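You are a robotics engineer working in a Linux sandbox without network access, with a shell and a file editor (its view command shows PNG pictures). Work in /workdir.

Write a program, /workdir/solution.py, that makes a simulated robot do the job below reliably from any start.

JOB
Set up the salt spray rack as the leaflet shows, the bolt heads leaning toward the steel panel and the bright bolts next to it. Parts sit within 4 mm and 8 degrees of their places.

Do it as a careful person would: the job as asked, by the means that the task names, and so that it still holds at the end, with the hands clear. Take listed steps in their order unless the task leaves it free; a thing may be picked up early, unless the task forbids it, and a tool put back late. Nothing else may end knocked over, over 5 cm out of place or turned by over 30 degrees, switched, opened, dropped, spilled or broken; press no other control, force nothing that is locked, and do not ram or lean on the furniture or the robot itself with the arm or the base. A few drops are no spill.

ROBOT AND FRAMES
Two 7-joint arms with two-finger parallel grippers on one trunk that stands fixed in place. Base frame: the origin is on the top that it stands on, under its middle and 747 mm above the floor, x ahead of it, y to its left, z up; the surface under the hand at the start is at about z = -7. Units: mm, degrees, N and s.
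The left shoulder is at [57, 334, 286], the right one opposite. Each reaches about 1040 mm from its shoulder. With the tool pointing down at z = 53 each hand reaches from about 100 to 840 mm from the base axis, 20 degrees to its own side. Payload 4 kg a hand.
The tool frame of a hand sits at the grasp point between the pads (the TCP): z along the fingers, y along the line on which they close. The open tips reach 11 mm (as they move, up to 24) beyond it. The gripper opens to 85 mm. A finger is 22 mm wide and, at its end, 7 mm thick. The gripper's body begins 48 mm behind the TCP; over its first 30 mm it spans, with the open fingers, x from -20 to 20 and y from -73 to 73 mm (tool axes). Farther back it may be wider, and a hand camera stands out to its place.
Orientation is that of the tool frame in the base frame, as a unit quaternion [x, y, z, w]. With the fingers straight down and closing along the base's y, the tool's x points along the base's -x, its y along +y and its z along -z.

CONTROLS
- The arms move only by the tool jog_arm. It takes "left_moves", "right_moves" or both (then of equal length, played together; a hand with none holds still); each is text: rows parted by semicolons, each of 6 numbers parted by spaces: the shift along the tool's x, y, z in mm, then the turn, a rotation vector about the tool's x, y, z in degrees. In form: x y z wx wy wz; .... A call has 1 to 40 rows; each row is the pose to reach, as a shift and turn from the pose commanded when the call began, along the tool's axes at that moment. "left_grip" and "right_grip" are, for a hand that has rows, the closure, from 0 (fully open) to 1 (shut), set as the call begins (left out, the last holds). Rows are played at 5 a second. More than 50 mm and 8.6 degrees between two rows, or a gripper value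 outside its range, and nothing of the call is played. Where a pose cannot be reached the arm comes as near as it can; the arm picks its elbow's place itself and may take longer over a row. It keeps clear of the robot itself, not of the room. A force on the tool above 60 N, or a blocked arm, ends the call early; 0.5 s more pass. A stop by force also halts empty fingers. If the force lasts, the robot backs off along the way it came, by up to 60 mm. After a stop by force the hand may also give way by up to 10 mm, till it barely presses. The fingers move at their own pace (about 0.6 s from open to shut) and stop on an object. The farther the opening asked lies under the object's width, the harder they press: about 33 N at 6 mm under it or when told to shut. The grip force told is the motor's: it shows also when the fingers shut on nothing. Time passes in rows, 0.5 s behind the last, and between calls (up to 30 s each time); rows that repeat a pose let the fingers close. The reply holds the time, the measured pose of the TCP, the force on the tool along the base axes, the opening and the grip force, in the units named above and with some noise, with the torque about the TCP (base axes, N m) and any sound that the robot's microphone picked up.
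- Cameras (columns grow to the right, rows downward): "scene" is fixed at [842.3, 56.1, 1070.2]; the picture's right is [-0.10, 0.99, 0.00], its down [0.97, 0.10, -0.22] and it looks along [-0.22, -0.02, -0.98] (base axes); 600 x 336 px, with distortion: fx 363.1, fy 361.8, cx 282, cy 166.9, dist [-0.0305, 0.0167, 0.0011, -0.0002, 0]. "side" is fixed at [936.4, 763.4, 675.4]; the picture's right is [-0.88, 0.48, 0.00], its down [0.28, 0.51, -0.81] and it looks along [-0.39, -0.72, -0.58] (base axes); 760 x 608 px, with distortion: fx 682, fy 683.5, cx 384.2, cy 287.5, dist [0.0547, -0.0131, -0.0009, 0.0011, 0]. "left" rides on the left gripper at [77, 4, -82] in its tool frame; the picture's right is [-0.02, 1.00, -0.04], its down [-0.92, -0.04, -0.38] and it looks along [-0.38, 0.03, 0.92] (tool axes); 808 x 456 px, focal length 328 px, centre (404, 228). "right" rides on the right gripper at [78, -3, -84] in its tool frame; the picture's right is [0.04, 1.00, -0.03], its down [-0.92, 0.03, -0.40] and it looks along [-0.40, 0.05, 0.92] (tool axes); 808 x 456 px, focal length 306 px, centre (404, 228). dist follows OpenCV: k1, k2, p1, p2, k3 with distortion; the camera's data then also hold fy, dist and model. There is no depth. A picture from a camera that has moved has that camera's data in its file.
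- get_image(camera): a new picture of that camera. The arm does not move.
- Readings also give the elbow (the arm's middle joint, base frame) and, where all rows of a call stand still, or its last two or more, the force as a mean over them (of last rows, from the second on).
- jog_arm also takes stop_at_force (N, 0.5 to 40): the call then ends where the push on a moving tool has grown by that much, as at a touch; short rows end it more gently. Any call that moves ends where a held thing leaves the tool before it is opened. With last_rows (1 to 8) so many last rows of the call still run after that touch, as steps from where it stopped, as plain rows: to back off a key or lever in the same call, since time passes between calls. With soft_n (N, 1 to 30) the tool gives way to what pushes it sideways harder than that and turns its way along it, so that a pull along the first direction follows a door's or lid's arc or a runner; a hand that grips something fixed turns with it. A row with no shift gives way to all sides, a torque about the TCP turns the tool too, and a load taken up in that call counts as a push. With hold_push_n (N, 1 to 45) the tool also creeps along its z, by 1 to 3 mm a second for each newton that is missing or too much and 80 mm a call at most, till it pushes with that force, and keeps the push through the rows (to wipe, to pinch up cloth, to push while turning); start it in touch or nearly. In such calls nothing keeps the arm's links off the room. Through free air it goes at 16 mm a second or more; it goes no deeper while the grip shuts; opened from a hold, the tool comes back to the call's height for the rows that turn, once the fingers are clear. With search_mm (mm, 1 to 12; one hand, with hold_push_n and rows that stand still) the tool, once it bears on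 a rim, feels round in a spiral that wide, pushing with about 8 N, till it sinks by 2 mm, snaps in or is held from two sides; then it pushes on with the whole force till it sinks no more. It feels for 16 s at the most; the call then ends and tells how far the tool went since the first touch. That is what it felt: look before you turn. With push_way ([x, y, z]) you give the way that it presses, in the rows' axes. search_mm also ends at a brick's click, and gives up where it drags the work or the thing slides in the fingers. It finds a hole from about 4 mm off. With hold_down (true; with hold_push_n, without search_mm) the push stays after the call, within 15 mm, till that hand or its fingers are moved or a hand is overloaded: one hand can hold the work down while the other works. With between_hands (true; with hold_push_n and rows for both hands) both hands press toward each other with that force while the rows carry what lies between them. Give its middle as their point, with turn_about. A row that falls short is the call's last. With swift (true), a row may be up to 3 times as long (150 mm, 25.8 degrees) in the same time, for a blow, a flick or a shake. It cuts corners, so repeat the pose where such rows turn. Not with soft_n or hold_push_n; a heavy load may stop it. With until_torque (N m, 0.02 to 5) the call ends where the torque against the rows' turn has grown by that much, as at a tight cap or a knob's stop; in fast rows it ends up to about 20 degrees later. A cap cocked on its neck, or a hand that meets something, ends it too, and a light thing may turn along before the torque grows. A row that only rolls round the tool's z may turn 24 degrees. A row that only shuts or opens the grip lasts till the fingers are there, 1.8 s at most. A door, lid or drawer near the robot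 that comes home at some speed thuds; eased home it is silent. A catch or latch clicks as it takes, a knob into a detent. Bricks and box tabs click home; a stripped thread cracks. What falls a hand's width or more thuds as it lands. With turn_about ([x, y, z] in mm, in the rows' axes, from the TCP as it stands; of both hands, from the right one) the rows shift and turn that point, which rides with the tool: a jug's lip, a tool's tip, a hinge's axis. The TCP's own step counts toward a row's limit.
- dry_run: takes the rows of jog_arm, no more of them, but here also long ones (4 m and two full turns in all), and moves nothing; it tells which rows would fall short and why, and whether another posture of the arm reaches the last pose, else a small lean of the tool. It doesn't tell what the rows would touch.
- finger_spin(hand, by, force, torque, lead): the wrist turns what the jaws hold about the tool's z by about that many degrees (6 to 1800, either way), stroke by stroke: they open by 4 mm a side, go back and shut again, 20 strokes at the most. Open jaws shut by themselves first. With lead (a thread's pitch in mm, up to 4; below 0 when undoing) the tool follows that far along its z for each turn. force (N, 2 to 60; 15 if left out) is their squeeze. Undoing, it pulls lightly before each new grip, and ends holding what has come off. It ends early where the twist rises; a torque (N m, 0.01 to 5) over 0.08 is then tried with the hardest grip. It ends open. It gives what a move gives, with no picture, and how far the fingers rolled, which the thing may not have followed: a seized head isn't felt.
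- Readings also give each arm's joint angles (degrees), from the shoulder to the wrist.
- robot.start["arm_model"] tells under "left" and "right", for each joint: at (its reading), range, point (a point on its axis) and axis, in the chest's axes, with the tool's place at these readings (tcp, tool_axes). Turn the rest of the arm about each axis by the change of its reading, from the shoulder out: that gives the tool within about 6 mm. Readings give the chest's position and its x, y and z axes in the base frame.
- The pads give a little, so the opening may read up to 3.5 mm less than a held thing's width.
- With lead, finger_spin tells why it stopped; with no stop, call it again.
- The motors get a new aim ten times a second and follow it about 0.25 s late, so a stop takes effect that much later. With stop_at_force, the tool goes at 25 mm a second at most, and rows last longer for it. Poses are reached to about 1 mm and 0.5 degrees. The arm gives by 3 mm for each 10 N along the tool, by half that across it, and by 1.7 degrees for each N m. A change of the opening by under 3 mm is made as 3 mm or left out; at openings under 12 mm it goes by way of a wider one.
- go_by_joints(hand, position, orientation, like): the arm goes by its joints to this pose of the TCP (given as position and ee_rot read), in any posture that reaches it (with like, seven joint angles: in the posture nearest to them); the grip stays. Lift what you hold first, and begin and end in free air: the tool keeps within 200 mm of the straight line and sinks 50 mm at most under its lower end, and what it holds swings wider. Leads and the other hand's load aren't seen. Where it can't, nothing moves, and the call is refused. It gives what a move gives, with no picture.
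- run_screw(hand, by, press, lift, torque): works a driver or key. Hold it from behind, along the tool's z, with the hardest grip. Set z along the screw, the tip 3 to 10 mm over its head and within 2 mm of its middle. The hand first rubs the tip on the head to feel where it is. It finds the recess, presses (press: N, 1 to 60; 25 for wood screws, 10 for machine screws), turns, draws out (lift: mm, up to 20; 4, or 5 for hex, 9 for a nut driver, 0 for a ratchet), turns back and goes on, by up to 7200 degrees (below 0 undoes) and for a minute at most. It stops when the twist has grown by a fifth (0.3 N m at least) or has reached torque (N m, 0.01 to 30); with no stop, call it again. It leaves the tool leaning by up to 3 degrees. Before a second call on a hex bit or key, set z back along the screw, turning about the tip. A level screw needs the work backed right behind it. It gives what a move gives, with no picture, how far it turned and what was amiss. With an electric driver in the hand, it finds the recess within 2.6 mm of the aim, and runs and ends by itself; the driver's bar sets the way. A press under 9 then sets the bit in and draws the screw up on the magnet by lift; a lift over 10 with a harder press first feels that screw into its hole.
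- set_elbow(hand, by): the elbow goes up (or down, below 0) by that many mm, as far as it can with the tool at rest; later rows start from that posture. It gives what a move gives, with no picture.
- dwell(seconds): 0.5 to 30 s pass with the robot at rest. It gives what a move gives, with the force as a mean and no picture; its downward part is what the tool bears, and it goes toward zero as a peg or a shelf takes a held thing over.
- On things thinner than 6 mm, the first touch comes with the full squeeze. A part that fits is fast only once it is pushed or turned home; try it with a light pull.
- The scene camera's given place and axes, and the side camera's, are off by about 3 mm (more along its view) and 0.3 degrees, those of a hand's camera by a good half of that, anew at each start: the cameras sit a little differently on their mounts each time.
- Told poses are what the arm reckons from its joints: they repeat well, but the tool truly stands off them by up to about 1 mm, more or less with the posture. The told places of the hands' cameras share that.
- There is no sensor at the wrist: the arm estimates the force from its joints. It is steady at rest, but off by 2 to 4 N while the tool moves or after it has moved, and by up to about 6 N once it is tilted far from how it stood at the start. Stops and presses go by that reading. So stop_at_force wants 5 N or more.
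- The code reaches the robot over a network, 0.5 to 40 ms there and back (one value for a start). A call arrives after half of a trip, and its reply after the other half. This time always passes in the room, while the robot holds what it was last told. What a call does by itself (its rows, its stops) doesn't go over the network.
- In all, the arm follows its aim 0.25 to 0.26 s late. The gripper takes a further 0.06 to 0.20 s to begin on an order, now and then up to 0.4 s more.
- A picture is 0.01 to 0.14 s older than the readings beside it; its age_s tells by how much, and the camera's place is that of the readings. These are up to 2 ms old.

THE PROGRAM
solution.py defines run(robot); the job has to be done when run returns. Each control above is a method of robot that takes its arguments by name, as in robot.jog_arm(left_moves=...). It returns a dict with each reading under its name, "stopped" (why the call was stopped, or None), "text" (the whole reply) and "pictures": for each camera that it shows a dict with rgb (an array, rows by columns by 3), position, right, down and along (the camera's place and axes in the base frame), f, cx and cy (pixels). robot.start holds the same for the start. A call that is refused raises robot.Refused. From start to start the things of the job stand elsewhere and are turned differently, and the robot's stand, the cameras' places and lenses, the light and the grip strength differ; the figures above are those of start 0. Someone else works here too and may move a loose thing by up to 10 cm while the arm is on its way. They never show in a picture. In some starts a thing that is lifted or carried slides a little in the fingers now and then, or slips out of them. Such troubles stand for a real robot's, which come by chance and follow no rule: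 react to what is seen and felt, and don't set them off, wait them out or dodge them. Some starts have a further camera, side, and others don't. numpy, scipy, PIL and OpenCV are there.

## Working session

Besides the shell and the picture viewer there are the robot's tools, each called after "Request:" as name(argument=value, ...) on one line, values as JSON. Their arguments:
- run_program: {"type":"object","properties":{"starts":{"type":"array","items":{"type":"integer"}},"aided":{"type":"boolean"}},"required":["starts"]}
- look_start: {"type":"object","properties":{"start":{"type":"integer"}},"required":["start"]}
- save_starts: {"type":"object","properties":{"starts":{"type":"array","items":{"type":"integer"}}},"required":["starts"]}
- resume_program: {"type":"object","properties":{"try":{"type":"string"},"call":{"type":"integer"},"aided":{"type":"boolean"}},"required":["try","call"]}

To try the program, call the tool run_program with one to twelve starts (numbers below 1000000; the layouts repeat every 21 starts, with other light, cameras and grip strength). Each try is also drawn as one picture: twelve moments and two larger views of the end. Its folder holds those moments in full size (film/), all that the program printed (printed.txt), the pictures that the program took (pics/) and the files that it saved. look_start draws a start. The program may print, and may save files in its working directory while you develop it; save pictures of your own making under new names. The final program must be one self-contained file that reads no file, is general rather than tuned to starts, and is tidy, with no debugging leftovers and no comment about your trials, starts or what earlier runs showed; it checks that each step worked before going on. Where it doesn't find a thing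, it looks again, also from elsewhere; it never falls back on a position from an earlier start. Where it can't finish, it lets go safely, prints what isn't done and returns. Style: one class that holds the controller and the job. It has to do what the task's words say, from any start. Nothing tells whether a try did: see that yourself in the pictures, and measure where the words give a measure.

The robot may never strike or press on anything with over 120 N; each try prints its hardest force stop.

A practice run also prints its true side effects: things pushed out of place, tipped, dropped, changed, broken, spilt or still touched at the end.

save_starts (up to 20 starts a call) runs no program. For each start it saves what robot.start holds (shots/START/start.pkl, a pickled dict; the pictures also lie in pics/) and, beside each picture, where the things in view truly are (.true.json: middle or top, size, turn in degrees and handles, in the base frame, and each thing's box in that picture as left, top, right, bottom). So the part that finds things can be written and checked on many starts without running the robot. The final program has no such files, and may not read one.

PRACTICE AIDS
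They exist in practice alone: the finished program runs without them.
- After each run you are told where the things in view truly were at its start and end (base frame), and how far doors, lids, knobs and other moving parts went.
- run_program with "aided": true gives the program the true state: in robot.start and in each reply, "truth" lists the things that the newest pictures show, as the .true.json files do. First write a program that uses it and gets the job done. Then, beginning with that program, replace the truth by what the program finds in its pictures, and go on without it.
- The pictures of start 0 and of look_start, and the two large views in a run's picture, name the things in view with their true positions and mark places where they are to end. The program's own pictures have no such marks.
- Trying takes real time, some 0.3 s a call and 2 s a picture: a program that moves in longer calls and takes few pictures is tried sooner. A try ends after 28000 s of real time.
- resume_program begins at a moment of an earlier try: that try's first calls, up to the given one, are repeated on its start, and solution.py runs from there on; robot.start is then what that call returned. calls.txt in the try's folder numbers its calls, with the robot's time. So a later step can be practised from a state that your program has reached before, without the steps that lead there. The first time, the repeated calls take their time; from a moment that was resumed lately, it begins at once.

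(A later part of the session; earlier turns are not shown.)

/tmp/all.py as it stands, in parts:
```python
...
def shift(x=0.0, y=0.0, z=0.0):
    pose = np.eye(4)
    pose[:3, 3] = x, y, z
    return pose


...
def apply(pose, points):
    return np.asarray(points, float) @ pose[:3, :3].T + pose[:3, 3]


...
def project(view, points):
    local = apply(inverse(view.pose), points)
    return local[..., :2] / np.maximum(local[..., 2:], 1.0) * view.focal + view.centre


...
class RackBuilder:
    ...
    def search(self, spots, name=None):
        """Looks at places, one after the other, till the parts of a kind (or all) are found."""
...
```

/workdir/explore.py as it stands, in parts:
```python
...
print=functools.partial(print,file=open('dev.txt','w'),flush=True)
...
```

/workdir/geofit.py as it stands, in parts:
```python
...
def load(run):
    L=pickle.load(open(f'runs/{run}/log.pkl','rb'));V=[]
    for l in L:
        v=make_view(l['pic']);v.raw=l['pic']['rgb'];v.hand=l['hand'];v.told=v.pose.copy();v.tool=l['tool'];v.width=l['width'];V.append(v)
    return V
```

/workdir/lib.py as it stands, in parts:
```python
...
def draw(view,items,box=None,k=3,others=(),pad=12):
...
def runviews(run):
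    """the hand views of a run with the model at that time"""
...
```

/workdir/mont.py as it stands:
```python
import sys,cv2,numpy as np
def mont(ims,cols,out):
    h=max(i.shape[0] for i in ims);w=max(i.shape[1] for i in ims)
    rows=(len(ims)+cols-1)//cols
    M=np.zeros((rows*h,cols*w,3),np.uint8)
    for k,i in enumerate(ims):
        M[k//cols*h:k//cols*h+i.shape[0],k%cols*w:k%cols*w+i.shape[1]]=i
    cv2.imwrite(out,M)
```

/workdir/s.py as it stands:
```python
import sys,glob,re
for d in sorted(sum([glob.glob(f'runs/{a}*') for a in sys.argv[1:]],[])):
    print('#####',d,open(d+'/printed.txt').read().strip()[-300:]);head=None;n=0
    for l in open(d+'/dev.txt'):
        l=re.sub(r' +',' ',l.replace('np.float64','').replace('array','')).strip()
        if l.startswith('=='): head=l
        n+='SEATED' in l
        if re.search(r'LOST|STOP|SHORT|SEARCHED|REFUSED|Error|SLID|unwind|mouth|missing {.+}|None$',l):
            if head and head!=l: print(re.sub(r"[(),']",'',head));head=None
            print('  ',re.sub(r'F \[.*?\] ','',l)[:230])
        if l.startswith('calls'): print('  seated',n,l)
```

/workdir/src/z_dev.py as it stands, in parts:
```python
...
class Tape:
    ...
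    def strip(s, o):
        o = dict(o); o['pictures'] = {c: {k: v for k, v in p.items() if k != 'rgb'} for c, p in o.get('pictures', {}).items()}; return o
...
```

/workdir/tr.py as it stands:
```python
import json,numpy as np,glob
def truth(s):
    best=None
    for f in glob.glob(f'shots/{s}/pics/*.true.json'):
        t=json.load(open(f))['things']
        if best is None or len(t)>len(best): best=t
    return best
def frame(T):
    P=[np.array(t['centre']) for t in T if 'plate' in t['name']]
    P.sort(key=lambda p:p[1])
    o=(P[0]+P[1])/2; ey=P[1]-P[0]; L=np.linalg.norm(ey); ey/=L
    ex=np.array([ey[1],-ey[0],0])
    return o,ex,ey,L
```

View /workdir/v/a.png

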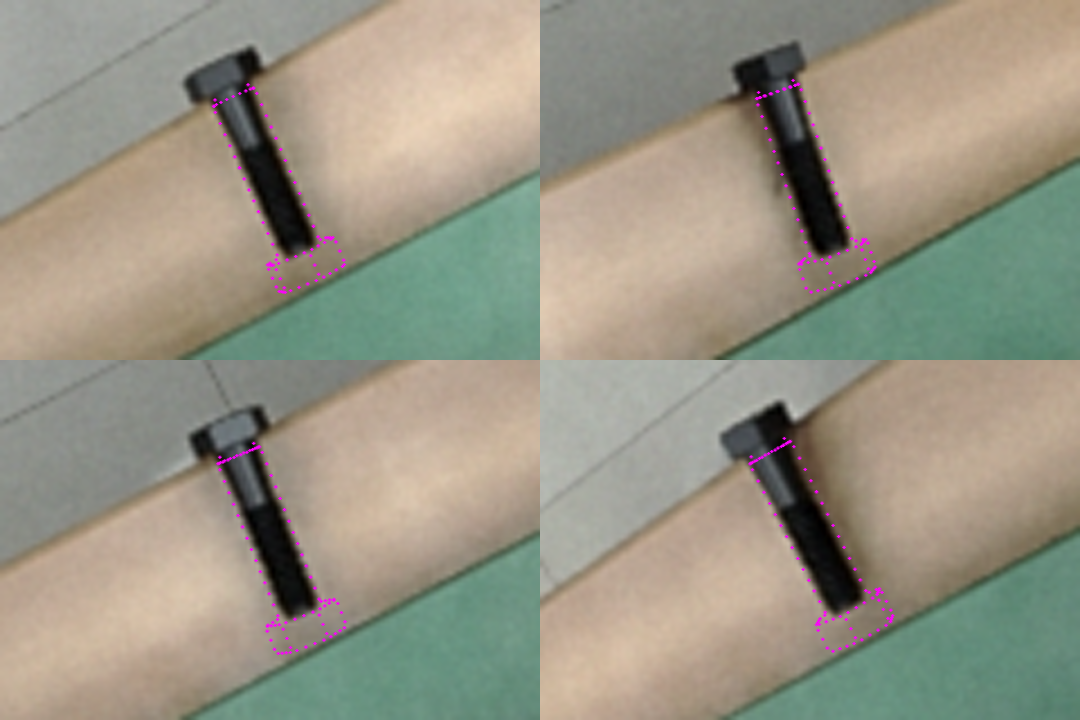

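```bash
cd /workdir && awk '/== bar/{f=1} f' runs/010_start34/dev.txt | sed 's/np.float64//g; s/  */ /g' | cut -c1-210 | head -110
```

```text
== bar -1 60 ('left', 'costs', array([0.16, 0.19, 0. ]), 'short', 0, 'lean', [9, 10])
 #61 r n16 d [-376.5 177.3 -186. ] miss [-0. -0.1 0.4 -0.3 0.1 -0. ] F [-0.1, -0.8, -0.5] w 24.0 j6 78/78 j7 105/110 sw 7 sp 512 {'left_mean force': [2.67, -1.06, -1.0], 'right_mean force': [-0.32, -0.63, -0.49
 #62 l n18 d [439.9 -6.8 222.3] miss [-0.1 1.1 -0.1 0.1 -0.1 0.3] F [0.1, 1.0, 1.4] w 44.5 j6 51/52 j7 20/27 sw 8 sp 506 
 look l 63 [ 0.6 -0.5 0. ] [421] [526]
 follow bar [-0.09 -0.18 0.47 0.6 -0.26 0.11] 0.856 [167] [190] 1 
 #64 l n4 d [ 0.6 -48.8 39.4] miss [ 0.3 0.5 0. 0.1 0.2 -0.1] F [0.8, -0.7, -0.4] w 44.5 j6 46/47 j7 24/31 sw 8 sp 511 
 look l 65 [ 0.2 -0.6 0.5] [259] [329]
 follow bar [ 0.05 0.06 -0.3 -0.33 -0.04 -0.07] 0.816 [168 209] [191 266] 1 
 #66 l n1 d [-0.8 -0.5 5.7] miss [ 0.1 0.5 -0.7 -0.2 0.1 -0.2] F [1.9, 0.6, 1.4] w 44.5 j6 46/47 j7 24/32 sw 8 sp 510 
 #67 l n7 d [-0. -0.1 25.1] miss [-0.1 -0. 0.1 -0.2 0.1 -0.2] F [-1.0, 2.2, -0.1] w 44.5 j6 42/43 j7 24/33 sw 8 sp 506 {'stop_at_force': 10.0} 
 #68 l n3 d [ 0. -0. 0.] miss [ 0. -0.1 -0. -0.2 -0. 0.3] F [0.9, 2.6, -0.4] w 32.3 j6 42/44 j7 25/33 sw 8 sp 507 {'left_mean force': [0.58, 2.56, -0.26], 'right_mean force': [-0.07, -0.78, -0.53]}
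 gripped 32.439 32.3
 #69 l n6 d [ 0. 4.9 -27.6] miss [ 0.2 0.1 -0.2 -0.2 -0. 0.3] F [1.9, -0.2, -2.3] w 32.3 j6 46/47 j7 24/32 sw 8 sp 510 
 #70 l n12 d [113.6 180.1 -47.7] miss [ 0.6 0.3 -0.4 -0.1 -0. -0.1] F [0.1, -1.0, -2.6] w 32.0 j6 61/62 j7 2/8 sw 9 sp 592 
 #71 l n2 d [-0.1 -0.1 0.1] miss [ 0.5 -0.1 -0.2 -0.1 -0. -0.1] F [-0.7, -0.2, -1.4] w 32.0 j6 61/62 j7 2/8 sw 9 sp 592 {'stop_at_force': 20} 
 look l 72 [ 0.4 -0.7 0.4] [214] [257]
 grip [-0.21 -0.07 0.46 1.3 -0.18 -0.32] 0.811 [238] 
 #73 l n3 d [ 0.4 -3.5 17.3] miss [ 0.1 0.5 -0. 0.1 -0.1 0.1] F [2.6, 0.0, -0.1] w 32.0 j6 59/60 j7 4/10 sw 10 sp 587 {'stop_at_force': 20} 
 look l 74 [ 0.3 -0.7 0.4] [173] [215]
 grip [-0.02 -0.03 0.06 0.67 -0.05 0.02] 0.807 [238] 
 #75 l n2 d [-0.1 -0.6 1.9] miss [ 0. 0.1 0.6 0.3 -0.2 0.1] F [0.1, 1.6, -1.8] w 32.0 j6 58/60 j7 4/11 sw 10 sp 587 
 #76 l n12 d [-0.1 -4.2 19.7] miss [ 0.1 0.4 -0.3 0.3 -0.3 0.1] F [1.7, 1.1, -0.2] w 32.0 j6 56/58 j7 4/12 sw 10 sp 583 {'stop_at_force': 8.0} 
 down 0.351 entry 15.265 short 0.0
 look l 77 [ 0.3 -0.4 0.3] [161] [202]
 grip [ 0.05 -0.01 -0.08 0.25 -0.01 0.02] 0.812 [224] 
 placed 0.295 0.108
 #78 l n3 d [ 0. -0. 0.] miss [ 0.1 0.4 -0.5 0.3 -0.2 0.1] F [1.8, 0.2, -0.6] w 44.0 j6 56/57 j7 4/12 sw 10 sp 583 {'left_mean force': [1.72, 0.33, -0.56], 'right_mean force': [0.07, -0.66, -1.2]}
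 #79 l n6 d [ 0. 0. -60.] miss [ 0.1 -0.2 -0.2 0.3 -0.2 0.1] F [0.8, -0.3, -1.8] w 44.0 j6 64/65 j7 5/11 sw 10 sp 597 
 look l 80 [ 0.5 -0.6 0.2] [371] [445]
 follow bar [-0.22 0.29 0.21 1.21 -1.3 -0.17] 0.815 [221] [266] 1 
 SEATED ('bar', -1) [-0.3 0.38 0.21] 1.8 80
== bar 1 80 ('right', 'costs', array([0.4 , 0.29, 0. ]), 'short', 0, 'lean', [8, 20])
 #81 l n20 d [-449.3 -325.1 -243.9] miss [-0.6 1.6 0.8 0.2 -0. -0.2] F [1.8, 0.0, -3.2] w 44.0 j6 77/77 j7 103/104 sw 3 sp 514 
 #82 l n3 d [-21.1 16.3 -9. ] miss [-0.5 0.7 0.5 -0. 0.1 -0.1] F [1.0, 0.3, -0.3] w 44.0 j6 78/78 j7 109/110 sw 2 sp 513 {'left_mean force': [0.83, 0.03, -0.74], 'right_mean force': [-0.11, -0.58, -1.35]}
 #83 r n20 d [534.6 217. 170.4] miss [-0.1 0.4 0.1 -0. -0.1 0.2] F [-0.8, -0.4, -0.8] w 42.9 j6 71/71 j7 -78/-78 sw 3 sp 681 
 #84 r n4 d [-35.3 -17.5 54.4] miss [ 0.2 0.4 -0.3 -0.1 -0.1 0. ] F [-1.2, 0.5, -0.1] w 42.9 j6 66/67 j7 -88/-88 sw 1 sp 684 
 look r 85 [-0.2 -0.2 0.1] [251] [290]
 follow bar [-0.3 -0.15 -0.06 0.09 -0.42 -0.06] 0.914 [180] [192] 1 
 #86 r n4 d [-0.3 50. 39.8] miss [-0. 0.4 0.4 -0.1 -0.2 0. ] F [-1.6, -1.1, 0.8] w 42.9 j6 51/52 j7 -88/-89 sw 0 sp 631 
 look r 87 [-0.1 0.2 0.3] [179] [209]
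 follow bar [ 0.22 0.01 0.46 -0.11 0.02 -0.01] 0.916 [180 211] [193 229] 1 
 #88 r n1 d [0.2 0.1 4.6] miss [ 0.7 0.4 -0.3 0. -0.3 -0. ] F [-0.8, -0.2, -0.2] w 42.9 j6 51/52 j7 -88/-88 sw 0 sp 631 
 #89 r n7 d [-0.1 -0.1 25. ] miss [-0.2 0. -0.3 0. 0.2 -0.1] F [-0.3, -1.7, 1.2] w 42.9 j6 49/50 j7 -88/-89 sw 0 sp 632 {'stop_at_force': 10.0} 
 #90 r n3 d [ 0. -0. 0.] miss [-0.2 -0. -0.4 0. 0.2 -0.1] F [-0.2, -1.7, 1.5] w 30.4 j6 49/50 j7 -88/-89 sw 0 sp 632 {'left_mean force': [-0.55, 0.74, -1.45], 'right_mean force': [-0.25, -1.7, 1.32]}
 gripped 30.531 30.4
 #91 r n6 d [ 0. -9.6 -26.3] miss [-0.4 -0.2 0.2 0. 0.2 -0. ] F [-2.0, 0.0, -3.9] w 30.4 j6 53/54 j7 -88/-89 sw 0 sp 640 
 #92 r n20 d [ -29.9 66.8 -132.7] miss [ 0. 0.4 -0.6 0.2 0.2 0.2] F [-0.2, -1.2, -1.3] w 30.4 j6 84/83 j7 3/11 sw 18 sp 661 
 #93 r n16 d [-61.6 -43.1 48.3] miss [-0. 0. 0.8 -0.1 -0.1 0.3] F [-1.8, -0.7, 1.3] w 30.4 j6 92/87 j7 80/98 sw 34 sp 639 
 #94 r n2 d [ 0. -0. -0.1] miss [ 0. 0.1 0.5 -0.1 -0.2 0.3] F [-1.9, -0.7, 1.3] w 30.4 j6 92/87 j7 80/98 sw 34 sp 639 {'stop_at_force': 20} 
 look r 95 [ 0.1 -0.8 0.2] [282] [322]
 grip [-0.15 -0.01 0.58 -0.21 -0.48 0.12] 0.814 [205] 
 #96 r n3 d [ 0. 5.5 16.1] miss [ 0.4 -0.1 0.5 0. -0.1 -0.3] F [-0.5, 0.1, 1.0] w 30.4 j6 90/86 j7 80/98 sw 34 sp 637 {'stop_at_force': 20} 
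 look r 97 [ 0.1 -0.6 0.4] [215] [336]
 grip [-0.01 0.03 0.11 -0.15 -0.09 0. ] 0.833 [205] 
 #98 r n2 d [-0.1 0.9 2. ] miss [ 0.5 -0.2 0.1 -0.2 -0.2 -0.3] F [-1.9, 1.1, 0.5] w 30.4 j6 90/85 j7 80/98 sw 34 sp 637 
 #99 r n12 d [-0.3 7.1 19. ] miss [-0.1 0.2 -0.2 0.1 -0.2 -0. ] F [-0.8, -0.8, 1.8] w 30.4 j6 89/83 j7 79/98 sw 35 sp 635 {'stop_at_force': 8.0} 
 down 0.082 entry 15.265 short 0.0
 look r 100 [ 0.4 -0.7 0.5] [161] [296]
 grip [ 0.04 0.05 -0.05 0. 0.01 -0.01] 0.83 [195] 
 placed 0.202 0.746
 #101 r n3 d [-0. -0. 0.] miss [-0.1 0.3 -0.1 0.1 -0.2 -0. ] F [-0.9, -1.1, 1.6] w 42.4 j6 89/83 j7 79/98 sw 35 sp 635 {'left_mean force': [-0.54, 0.72, -1.4], 'right_mean force': [-0.91, -1.03, 1.57]}
 #102 r n6 d [ -0. -0. -60.] miss [ 0.1 0.4 0. 0. -0.2 -0. ] F [-2.4, 0.5, -0.5] w 41.9 j6 98/94 j7 82/98 sw 36 sp 666 
 look r 103 [ 0.2 -0.8 0.4] [435] [492]
 follow bar [ 0.54 -0.32 -0.44 -0.09 -0.29 0.08] 0.818 [184] [220] 1 
 SEATED ('bar', 1) [ 0.12 -0.56 -0.44] 0.3 103
== black bolt 1 103 ('left', 'costs', array([0.11, 0.63, 0.85]), 'short', 4, 'lean', [15, 35])
 #104 r n19 d [-258.8 -470.1 -17.7] miss [ 0.1 0.3 0.1 0.2 -0.2 -0. ] F [-0.3, 1.2, -0.3] w 41.9 j6 78/78 j7 104/109 sw 8 sp 513 {'left_mean force': [0.21, 1.23, -0.63], 'right_mean force': [-0.45, 0.92, -0.4]}
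 #105 l n13 d [204.2 -19.1 196.7] miss [ 0. 0.7 0.2 0. 0. -0.1] F [0.1, -0.4, -0.1] w 29.1 j6 62/62 j7 7/9 sw 3 sp 477 
 look l 106 [ 0. -0.6 0.1] [465] [516]
 follow black bolt [ 0. 0.32 -0.02 0.02 0. -2.29] 0.761 [67] [83] 1 settled
 #107 l n4 d [-1.2 49.1 39.1] miss [0.1 0.5 0.5 0. 0. 0.1] F [1.9, 0.9, -1.4] w 29.1 j6 54/54 j7 3/6 sw 4 sp 448 
 look l 108 [ 0.1 -0.5 0.1] [367] [422]
 follow black bolt [ 0.13 0.05 -0.01 0.03 -0.02 3.59] 0.712 [65 56] [82 83] 1 settled
 #109 l n1 d [ 0.1 -0.8 4.9] miss [-0.5 -0.2 0.6 -0. -0. -0. ] F [1.5, -0.9, -1.0] w 29.1 j6 53/53 j7 1/4 sw 4 sp 446 
 #110 l n6 d [ 0.1 0. 24.9] miss [-0.5 -0. 0.5 0. 0.1 0.1] F [-0.2, 0.7, 0.5] w 29.1 j6 49/49 j7 0/4 sw 4 sp 435 {'stop_at_force': 10.0} 
 #111 l n3 d [-0. 0. 0.] miss [-0.2 0.7 0.1 0. 0.1 0.1] F [0.7, 1.2, -0.6] w 17.3 j6 49/49 j7 0/4 sw 4 sp 435 {'left_mean force': [0.53, 1.2, -0.5], 'right_mean force': [-0.33, 1.27, -0.3]}
 gripped 17.174 17.3
 #112 l n6 d [ -7.2 -0. -27. ] miss [ 0.1 0.1 -0.1 0. 0.1 0.1] F [2.7, 2.3, -3.0] w 17.3 j6 53/53 j7 1/4 sw 4 sp 441 
 #113 l n20 d [ 94.8 288.7 -102.9] miss [ 0. 0.2 -0.4 -0.2 0. -0.1] F [-0.1, -0.5, -0.5] w 17.3 j6 72/74 j7 -57/-55 sw 4 sp 574 
 #114 l n2 d [-0. -0. 0.1] miss [ 0. 0.2 -0.2 -0.2 0. -0.1] F [-0.1, -0.5, -0.5] w 17.3 j6 72/74 j7 -57/-55 sw 4 sp 574 {'stop_at_force': 20} 
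 look l 115 [ 0.3 0.5 -0.3] [278] [308]
 grip [-1.99 -0.18 1.85 0.91 0.4 0.04] 0.645 [57] 
 #116 l n3 d [ 6.7 0.7 15.5] miss [ 0.4 -0.2 0.3 -0. -0.1 -0.2] F [2.2, 0.4, -2.0] w 17.3 j6 69/71 j7 -55/-53 sw 4 sp 566 {'stop_at_force': 20} 
 look l 117 [ 0.7 0.5 -0.3] [191] [221]
 grip [-1.09 0.1 1.45 0.1 -0.06 0. ] 0.726 [57] 
 #118 l n2 d [ 1.9 -0.2 0.5] miss [ 0.1 0.1 0.5 0. -0.2 -0.2] F [2.9, 1.7, -1.9] w 17.3 j6 69/71 j7 -55/-53 sw 4 sp 566 
 #119 l n19 d [11.6 -0.7 42.4] miss [ -9.5 0.9 -35.7 0. -0.2 -0.2] F [0.8, 2.5, -0.5] w 17.3 j6 68/70 j7 -54/-53 sw 4 sp 564 {'stop_at_force': 8.0} STOP stopped in row 6 (left hand): the force on the tool chang
 down 40.85 entry 42.934 short 3.867
 #120 l n4 d [ -3.2 0.2 -11.6] miss [-0. 0.3 -0. -0.1 0.1 0. ] F [0.2, 1.0, -3.3] w 17.3 j6 70/71 j7 -55/-53 sw 4 sp 567 
 #121 l n3 d [ -4.2 -0.2 -14.4] miss [-0.2 -0.5 0.3 0.1 -0.2 0.1] F [0.9, 4.0, 0.5] w 17.3 j6 72/73 j7 -56/-54 sw 4 sp 572 {'stop_at_force': 20} 
 look l 122 [ 0.3 0.5 -0.3] [288] [314]
 grip [ 2.63 -0.09 -3.35 0.02 -0.14 0.04] 0.726 [57] SLID
 #123 l n3 d [ 1.7 -0.1 20.7] miss [-0.4 -0.3 0.3 0.1 0.1 0.2] F [2.7, 1.4, 0.7] w 17.3 j6 69/70 j7 -55/-53 sw 4 sp 565 {'stop_at_force': 20} 
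 look l 124 [ 0.3 0.6 -0.5] [190] [213]
 grip [-2.13 0.08 2.71 -0.04 -0.08 -0.04] 0.694 [57] SLID
 #125 l n2 d [ 2.1 0. -2.9] miss [-0.6 0.3 0.6 0.1 0.1 0.2] F [1.1, 1.4, -2.4] w 17.3 j6 69/71 j7 -55/-53 sw 4 sp 566 {'stop_at_force': 20} 
 look l 126 [ 0.3 0.5 -0.6] [206] [228]
 grip [ 0.28 -0.03 -0.32 -0.05 -0.14 0.01] 0.694 [57] 
 #127 l n2 d [ 0.2 -0.1 2.1] miss [-0.5 -0.2 0.1 -0.1 -0. 0.3] F [1.1, 0.7, -0.7] w 17.3 j6 69/70 j7 -55/-53 sw 4 sp 565 
 #128 l n19 d [11.4 -0.7 42.6] miss [ -9.3 0.5 -35.8 0.1 -0. 0.2] F [0.4, 4.0, 1.9] w 17.3 j6 68/70 j7 -55/-53 sw 4 sp 564 {'stop_at_force': 8.0} STOP stopped in row 6 (left hand): the force on the tool changed
 down 40.827 entry 42.934 short 3.867
 #129 l n2 d [-0. -0. 0.] miss [ 1.4 2.4 1.9 -0.5 0.2 -1.3] F [2.7, 4.0, 7.5] w 17.3 j6 67/69 j7 -56/-54 sw 4 sp 563 {'hold_push_n': 10, 'search_mm': 3} {'left_mean force': [2.19, 2.99, 6.51], 'right_mean force
 SEARCHED 38.66
 #130 l n4 d [ -3.6 0.2 -13.8] miss [ 1.4 -0.8 4. 0.1 -0.1 1.1] F [0.4, 0.8, -1.0] w 17.3 j6 69/70 j7 -55/-53 sw 4 sp 566 SHORT 
 #131 r n12 d [309. -49.8 99.5] miss [-0.4 -0.7 0.6 0.1 -0.2 0. ] F [0.1, -1.3, -1.8] w 85.1 j6 49/59 j7 93/105 sw 15 sp 350 
 #132 l n3 d [ -5.5 -1.7 -16.3] miss [0.5 0.1 2.3 0.2 0.1 0.5] F [0.0, -0.4, -2.6] w 17.3 j6 71/73 j7 -56/-54 sw 4 sp 572 {'stop_at_force': 20} 
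 look l 133 [ 0.3 0.3 -0.2] [286] [310]
 look r 134 [ 0.2 -0.5 -0.3] [1175] [1353]
 grip [ 0.66 0.13 -3.66 0.18 2.97 -0.04] 0.72 [60 42] SLID
 #135 l n3 d [ 4.6 -0.5 21.4] miss [ 0.7 -0.4 2.3 0.2 -0.1 0.6] F [0.7, 2.2, 0.7] w 17.3 j6 70/72 j7 -53/-50 sw 5 sp 566 {'stop_at_force': 20} 
```

```bash
cd /workdir && cat > t16.py <<'E'
from lib import *
V={v.number:v for v in runviews('010_start34') if v.number<140}
ims=[]
for n in (115,117,122,133,134):
    v=V[n];k=v.kinds[v.load[0]]
    ims.append(draw(v,[(k.shape,v.load[1])],None,420,pad=25))
v=V[115];P=project(v,apply(v.load[1],k.shape.corners));box=np.r_[P.min(0)-25,P.max(0)+25].astype(int);ims.append(draw(v,[],box,420))
mont(ims,3,'v/a.png')
E
time python3 t16.py
```

```text
real	0m5.573s
user	0m3.698s
sys	0m1.777s
```

View /workdir/v/a.png

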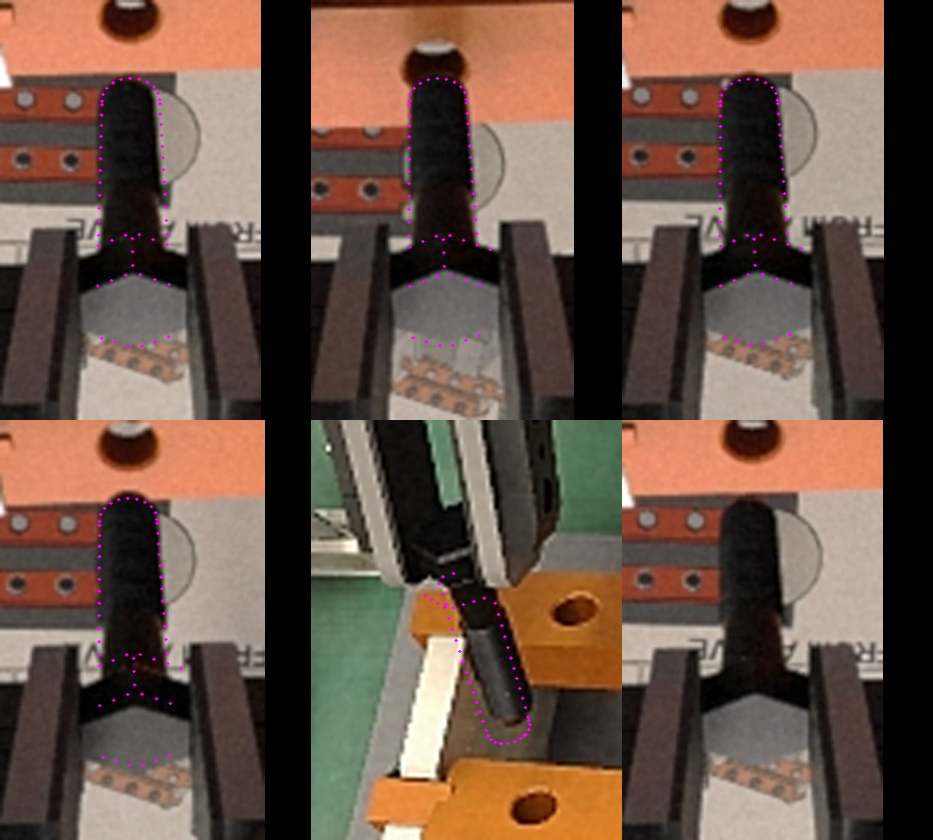

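```bash
cd /workdir && cat > d.py <<'E'
import sys,glob,re
# d.py RUN from to : compact log between call numbers
d=glob.glob(f'runs/{sys.argv[1]}*')[0];a,b=int(sys.argv[2]),int(sys.argv[3]);n=0
for l in open(d+'/dev.txt'):
    m=re.search(r'#(\d+)|look . (\d+)',l)
    if m: n=int(m.group(1) or m.group(2))
    if a<=n<=b:
        l=re.sub(r' +',' ',l.replace('np.float64','').replace('array','')).strip()
        l=re.sub(r"\{'left_mean force.*?\}",'',l).replace("'stop_at_force': ",'saf').replace('[ ','[').replace(' ]',']')
        if 'q' in sys.argv[4:] and l.startswith('#') and not re.search('STOP|SHORT|hold_push',l): continue
        if 'j' not in sys.argv[4:]: l=re.sub(r'j6.*sp \d+','',l)
        print(l[:220])
E
python3 s.py 010_start21 010_start31 | cut -c1-150
```

```text
##### runs/010_start21 
== plate 1 24 left costs [0.  0.11 0. ] short 0 lean [0 0]
   #34 l n12 d [ 5.1 121. -10.9] miss [ 0.3 -72.9 -79.9 0.2 -0. -0.2] w 0.0 j6 64/59 j7 -37/-12 sw 28 sp 492 STOP stopped in row 6 (left hand): the he
   LOST plate [ 0. 152. 163.] None 34
== black bolt 1 122 left costs [0.  0.  0.72] short 1 lean [0 20]
   LOST black bolt [-31. 45. 67.] None 142
== black bolt 0 148 right costs [0.  0.  0.75] short 1 lean [2 20]
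   grip [-2.11 0.04 2.28 1.14 0.47 -0.04] 0.8 [55] SLID
== black bolt -1 168 right costs [0.  0.  0.72] short 1 lean [0 20]
   grip [-1.7 -0.03 3. -0.29 0.4 0.01] 0.833 [55] SLID
== panel 0 248 left costs [0.11 0.28 0.86] short 1 lean [24 25]
   #268 l n10 d [ 3.8 0. 16.3] miss [-1.8 0.2 -7.5 0. -0.1 -0. ] w 1.2 j6 75/44 j7 -3/22 sw 47 sp 507 {'stop_at_force': 8.0} STOP stopped in row 9 (le
   #277 l n10 d [ 3.7 0.1 16.5] miss [-1.5 -0.1 -7.6 -0.1 -0.2 0. ] w 1.2 j6 75/44 j7 -3/23 sw 47 sp 508 {'stop_at_force': 8.0} STOP stopped in row 9 
   #278 l n2 d [ 0. 0. -0.] miss [-0.6 1.2 10.8 1. 0.1 0.4] w 1.2 j6 73/42 j7 -4/20 sw 46 sp 501 {'hold_push_n': 10, 'search_mm': 3} STOP stopped in r
   SEARCHED -1.908
== tube 1 283 left costs [0. 0. 0.] short 0 lean [0 0]
   #299 l n11 d [-0.2 0.2 18. ] miss [ -0.3 -0. -10.7 0.1 -0.1 -0. ] w 27.1 j6 68/43 j7 22/73 sw 55 sp 459 {'stop_at_force': 8.0} STOP stopped in row 
   #306 l n11 d [-0.2 0.2 18.2] miss [ -0.1 -0.2 -10.9 0.1 -0.3 0.1] w 27.1 j6 68/43 j7 22/73 sw 55 sp 459 {'stop_at_force': 8.0} STOP stopped in row 
   #307 l n2 d [0. 0. 0.] miss [-1. 0.7 11.3 -0.2 0. -0.1] w 27.1 j6 66/41 j7 21/73 sw 55 sp 456 {'hold_push_n': 10, 'search_mm': 3} STOP stopped in r
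   SEARCHED -0.385
== funnel -1 374 left costs [0. 0. 0.] short 0 lean [32 32]
   grip [ 0.12 3.16 -0.98 1.32 0.06 0.1 ] 0.683 [333] SLID
  seated 15 calls 403 real 923.33 in robot 845.28
##### runs/010_start31 
== black bolt 1 99 left costs [0.  0.  0.72] short 1 lean [0 20]
   LOST black bolt [-33. 45. 68.] None 119
== black bolt 0 125 right costs [0.  0.  0.72] short 1 lean [3 20]
   grip [-1.71 -0.04 2.52 -0.15 0.02 -0.1 ] 0.714 [23] SLID
   LOST black bolt [-33. -0. 68.] None 146
== black bolt -1 152 right costs [0.  0.  0.72] short 1 lean [0 20]
   LOST black bolt [-33. -46. 68.] None 172
== bright bolt -1 218 left costs [0.  0.03 0.72] short 1 lean [1 20]
   grip [-0.9 -0.13 2.89 0.06 4.16 1.2 ] 0.721 [56] SLID
== panel 0 239 right costs [0.  0.15 0.92] short 0 lean [23 20]
   grip [ 1.3 0.6 3.23 -0.16 3.61 -0.11] 0.84 [27 62] SLID
   #259 r n10 d [ 1.4 0.1 17.9] miss [-0.4 0.7 -9.5 0.1 -0.2 -0.2] w 1.2 j6 43/46 j7 35/22 sw -11 sp 548 {'stop_at_force': 8.0} STOP stopped in row 8 
   mouth [np.float32(0.09757447), np.float32(-0.026499271)]
== tube 1 283 right costs [0. 0. 0.] short 0 lean [0 0]
   #303 r n11 d [-0. 0.2 18.4] miss [ 0.6 -0.4 -13.7 0.1 -0.1 0.1] w 28.1 j6 71/71 j7 33/38 sw 10 sp 658 {'stop_at_force': 8.0} STOP stopped in row 8 
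   #310 r n11 d [-0.1 0.1 18.3] miss [ 0.5 -0.3 -13.8 -0.1 0. 0.1] w 28.1 j6 70/70 j7 33/38 sw 10 sp 655 {'stop_at_force': 8.0} STOP stopped in row 7 
   #311 r n2 d [ 0. 0. -0.] miss [ 1.1 -2.9 13.5 1. 0.7 0.2] w 27.5 j6 68/68 j7 33/38 sw 11 sp 652 {'hold_push_n': 10, 'search_mm': 3} STOP stopped in
   SEARCHED 0.295
   #322 r n11 d [-0.6 0. 18.3] miss [ 0.4 0.2 -13.8 -0. -0.1 0.2] w 27.5 j6 67/67 j7 33/38 sw 11 sp 646 {'stop_at_force': 8.0} STOP stopped in row 7 (
   #323 r n2 d [ 0. 0. -0.] miss [ 0.1 -3.9 14.3 -1.3 0.6 -0.7] w 27.5 j6 62/62 j7 32/38 sw 11 sp 635 {'hold_push_n': 10, 'search_mm': 4} STOP stopped
   SEARCHED -0.484
   STOPOVER tube [ 67. -352. 0. 0. 0. 15.] False
== tube -1 328 right costs [2.09 1.89 0.36] short 0 lean [21 75]
   LOST tube [-137. 315. 6.] None 331
   mouth [np.float32(0.05996132), np.float32(-0.05911708)]
   STOPOVER tube [ 67. -352. 0. 0. 0. 15.] False
== tube -1 346 right costs [2.09 1.69 0.36] short 0 lean [21 75]
   #360 r n20 d [-292.3 -25.8 -206.2] miss [-0. 0.2 0.2 0. 0.1 -0. ] w 18.8 j6 89/96 j7 -6/0 sw 15 sp 596 STOP stopped in row 20 (right hand): the hel
   LOST tube [ 124. -246. 170.] None 360
   missing {'tube': 1}
   mouth [np.float32(-0.12920856), np.float32(-0.07128525)]
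== tube -1 378 right costs [2.09 0.61 1.07] short 0 lean [18 75]
   grip [ 0.74 -0.17 -1.58 0.32 -1.7 0.43] 0.878 [77] SLID
== funnel 1 399 left costs [0. 0. 0.] short 0 lean [32 32]
   grip [-0.21 3.27 -1.22 1.29 0.16 -0.89] 0.681 [330] SLID
== funnel -1 420 left costs [0. 0. 0.] short 0 lean [32 32]
   grip [-0. 3.3 -0.75 1.39 0.28 0.32] 0.685 [331] SLID
  seated 15 calls 446 real 1249.681 in robot 1105.396
```

```bash
cd /workdir && python3 d.py 010_start21 250 310 q; echo; python3 d.py 010_start31 284 327 q
```

```text
look l 252 [-0.3 -0.3 0.3] [485] [552]
follow panel [0.29 -0.14 -0.04 -0.21 -0.84 0.37] 0.758 [50] [61] 1
look l 254 [0.1 -0.6 0.3] [370] [439]
follow panel [0.46 -0.4 -0.34 -0.66 -0.82 -0.07] 0.762 [47 33] [61 39] 1
gripped 1.397 1.2
look l 262 [0.2 -0.1 -0.1] [230] [262]
look r 263 [0.1 -0.4 0.2] [923] [1127]
grip [-0.87 0.41 0.18 0.31 -1.32 0.45] 0.807 [23 55]
look l 265 [0.2 -0.2 -0.1] [206] [249]
look r 266 [0.2 -0.4 0.2] [907] [1122]
grip [-0.01 0.01 0.69 -0.09 -0.52 0.19] 0.831 [23 55]
#268 l n10 d [3.8 0. 16.3] miss [-1.8 0.2 -7.5 0. -0.1 -0.] F [-2.7, 1.1, 1.5] w 1.2  {saf8.0} STOP stopped in row 9 (left hand): the force on the tool changed by as much as was asked; the commanded pose now lies on the 
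down 8.474 entry 12.569 short 0.771
look l 271 [-0.2 -0.2 0.1] [233] [256]
look r 272 [0.2 -0.4 0.2] [929] [1126]
grip [-0.09 0.01 -0.37 -0.03 0.41 0.04] 0.829 [23 54]
look l 274 [0.2 -0.1 -0.] [204] [242]
look r 275 [0.2 -0.4 0.2] [913] [1123]
grip [-0.11 -0.01 0.47 -0.01 -0.42 -0.02] 0.807 [23 55]
#277 l n10 d [3.7 0.1 16.5] miss [-1.5 -0.1 -7.6 -0.1 -0.2 0.] F [-2.3, 1.7, -0.2] w 1.2  {saf8.0} STOP stopped in row 9 (left hand): the force on the tool changed by as much as was asked; the commanded pose now lies on 
down 8.508 entry 12.569 short 0.771
#278 l n2 d [0. 0. -0.] miss [-0.6 1.2 10.8 1. 0.1 0.4] F [0.1, -0.2, 1.5] w 1.2  {'hold_push_n': 10, 'search_mm': 3} STOP stopped in row 2 (left hand): it sank and bears again, or is held from two sides; the commanded p
SEARCHED -1.908
look l 279 [0.2 -0.7 0.1] [211] [252]
look r 280 [0.1 -0.2 0.2] [888] [1096]
grip [-0.44 0.04 0.1 -0.74 -0.66 -0.32] 0.82 [18 27]
placed -1.709 4.328
look l 283 [0.1 -0.6 0.2] [318] [387]
follow panel [0.36 0. 0.03 -0.02 -0.64 -0.09] 0.864 [38] [39] 1
SEATED ('panel', 0) [-0.07 0.03 -0.09] 0.6 283
== tube 1 283 ('left', 'costs', ([0., 0., 0.]), 'short', 0, 'lean', [0, 0])
look l 286 [-0. -0.1 -0.2] [547] [649]
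follow tube [-0.18 0.13 0.03 -0.06 -0.05 0.09] 0.852 [132] [150] 1 settled
look l 288 [0.1 -0.4 0.2] [502] [575]
follow tube [-0.04 -0.17 0.15 -0.1 -0.12 0.15] 0.898 [134 140] [150 150] 1 settled
gripped 27.93 27.1
look l 295 [0.1 -0.7 -0.1] [352] [413]
grip [-0.45 0.06 -0.17 -0.45 -0.19 -0.] 0.908 [93]
look l 297 [0. -0.5 -0.3] [311] [352]
grip [-0.14 -0.04 0.1 -0.04 -0.13 0.] 0.919 [81]
#299 l n11 d [-0.2 0.2 18.] miss [-0.3 -0. -10.7 0.1 -0.1 -0.] F [-1.0, 1.9, 1.5] w 27.1  {saf8.0} STOP stopped in row 7 (left hand): the force on the tool changed by as much as was asked; the commanded pose now lies on 
down 10.679 entry 13.034 short 0.0
look l 302 [-0. -0.5 -0.1] [352] [415]
grip [0.03 0.03 0.02 0.02 0.11 -0.] 0.918 [93]
look l 304 [0.3 -0.4 -0.4] [309] [361]
grip [-0.09 -0.03 0.04 -0. -0.14 0.] 0.919 [81]
#306 l n11 d [-0.2 0.2 18.2] miss [-0.1 -0.2 -10.9 0.1 -0.3 0.1] F [-1.2, -0.6, 1.7] w 27.1  {saf8.0} STOP stopped in row 7 (left hand): the force on the tool changed by as much as was asked; the commanded pose now lies 
down 10.917 entry 13.034 short 0.0
#307 l n2 d [0. 0. 0.] miss [-1. 0.7 11.3 -0.2 0. -0.1] F [-1.5, 1.1, 3.6] w 27.1  {'hold_push_n': 10, 'search_mm': 3} STOP stopped in row 2 (left hand): it sank and bears again, or is held from two sides; the commanded 
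SEARCHED -0.385
look l 308 [0.3 -0.3 -0.3] [241] [271]
grip [0.11 -0.02 -0.09 -0.01 0.07 0.] 0.862 [60]
placed -0.198 1.324

look r 289 [-0.3 0.8 0.4] [521] [562]
follow tube [-0.1 0.31 0.02 -0.08 0.05 0.13] 0.8 [124] [150] 1 settled
look r 291 [-0.5 0.9 0.3] [479] [559]
follow tube [-0.04 -0.09 0.01 -0.15 0.06 0.21] 0.81 [124 123] [150 150] 1 settled
gripped 28.551 28.1
look r 299 [-0.1 1.2 0.1] [226] [372]
grip [0.83 0.07 -0.11 -0.55 0. -0.] 0.893 [98]
look r 301 [-0.3 1.7 0.5] [206] [345]
grip [0.14 -0.01 -0.14 0.02 -0.03 0.] 0.874 [98]
#303 r n11 d [-0. 0.2 18.4] miss [0.6 -0.4 -13.7 0.1 -0.1 0.1] F [1.9, -1.0, 1.1] w 28.1  {saf8.0} STOP stopped in row 8 (right hand): the force on the tool changed by as much as was asked; the commanded pose now lies on
down 13.734 entry 13.324 short 0.0
look r 306 [-0.2 1.6 0.3] [215] [373]
grip [0.03 -0.02 -0.09 0.06 -0.14 -0.] 0.893 [98]
look r 308 [-0.2 1.7 0.4] [194] [346]
grip [0.08 0.03 -0.07 0.07 -0.03 0.] 0.893 [98]
#310 r n11 d [-0.1 0.1 18.3] miss [0.5 -0.3 -13.8 -0.1 0. 0.1] F [0.3, -1.6, 2.2] w 28.1  {saf8.0} STOP stopped in row 7 (right hand): the force on the tool changed by as much as was asked; the commanded pose now lies on
down 13.77 entry 13.324 short 0.0
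#311 r n2 d [0. 0. -0.] miss [1.1 -2.9 13.5 1. 0.7 0.2] F [0.1, -0.6, 1.6] w 27.5  {'hold_push_n': 10, 'search_mm': 3} STOP stopped in row 2 (right hand): it sank and bears again, or is held from two sides; the commanded
SEARCHED 0.295
look r 312 [-0.3 1.7 0.4] [175] [323]
grip [0. -0.02 -0.36 0.27 -1.97 0.] 0.883 [72]
placed 0.588 4.816
look r 316 [-0.5 1.9 0.8] [235] [365]
look l 317 [-0.7 4.8 1.6] [634] [734]
grip [-0.06 0.03 -0.01 0.02 0.06 0.] 0.596 [98 68]
look r 319 [-0.3 1.8 0.6] [228] [367]
look l 320 [-0.7 4.8 1.6] [628] [724]
grip [0.02 -0. 0. 0.03 -0.01 0.] 0.577 [98 65]
#322 r n11 d [-0.6 0. 18.3] miss [0.4 0.2 -13.8 -0. -0.1 0.2] F [-0.1, -0.9, -0.2] w 27.5  {saf8.0} STOP stopped in row 7 (right hand): the force on the tool changed by as much as was asked; the commanded pose now lies o
down 13.774 entry 13.324 short 0.0
#323 r n2 d [0. 0. -0.] miss [0.1 -3.9 14.3 -1.3 0.6 -0.7] F [2.1, 0.8, -0.4] w 27.5  {'hold_push_n': 10, 'search_mm': 4} STOP stopped in row 2 (right hand): it sank and bears again, or is held from two sides; the comman
SEARCHED -0.484
look r 324 [-0.4 0.2 -1.2] [194] [324]
look l 325 [0.9 0.6 -0.3] [366] [702]
grip [0.21 -0. -0.73 -0.06 -1.83 -0.] 0.897 [68 34]
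placed -1.553 0.749
```

```bash
cd /workdir && cat > t16.py <<'E'
from lib import *
ims=[]
for run,ns in (('010_start21',(297,304,308)),('010_start31',(301,308,312,320,324))):
  V={v.number:v for v in runviews(run)}
  for n in ns:
    if n not in V: print('no',n);continue
    v=V[n];k=v.kinds[v.load[0]]
    seat=v.kit@shift(0,126.5*v.scale,17.8*v.scale)
    P=project(v,apply(seat,np.array([[-22,-22,0],[22,22,0],[22,-22,0],[-22,22,0],[0,0,55]])));box=np.r_[P.min(0),P.max(0)].astype(int)
    ims.append(draw(v,[(k.shape,v.load[1]),v.anchors[1]],box,400))
mont(ims,4,'v/a.png')
E
time python3 t16.py
```

```text
bash:  3788 Killed                     python3 t16.py

real	1m32.073s
user	0m5.252s
sys	0m42.658s
```

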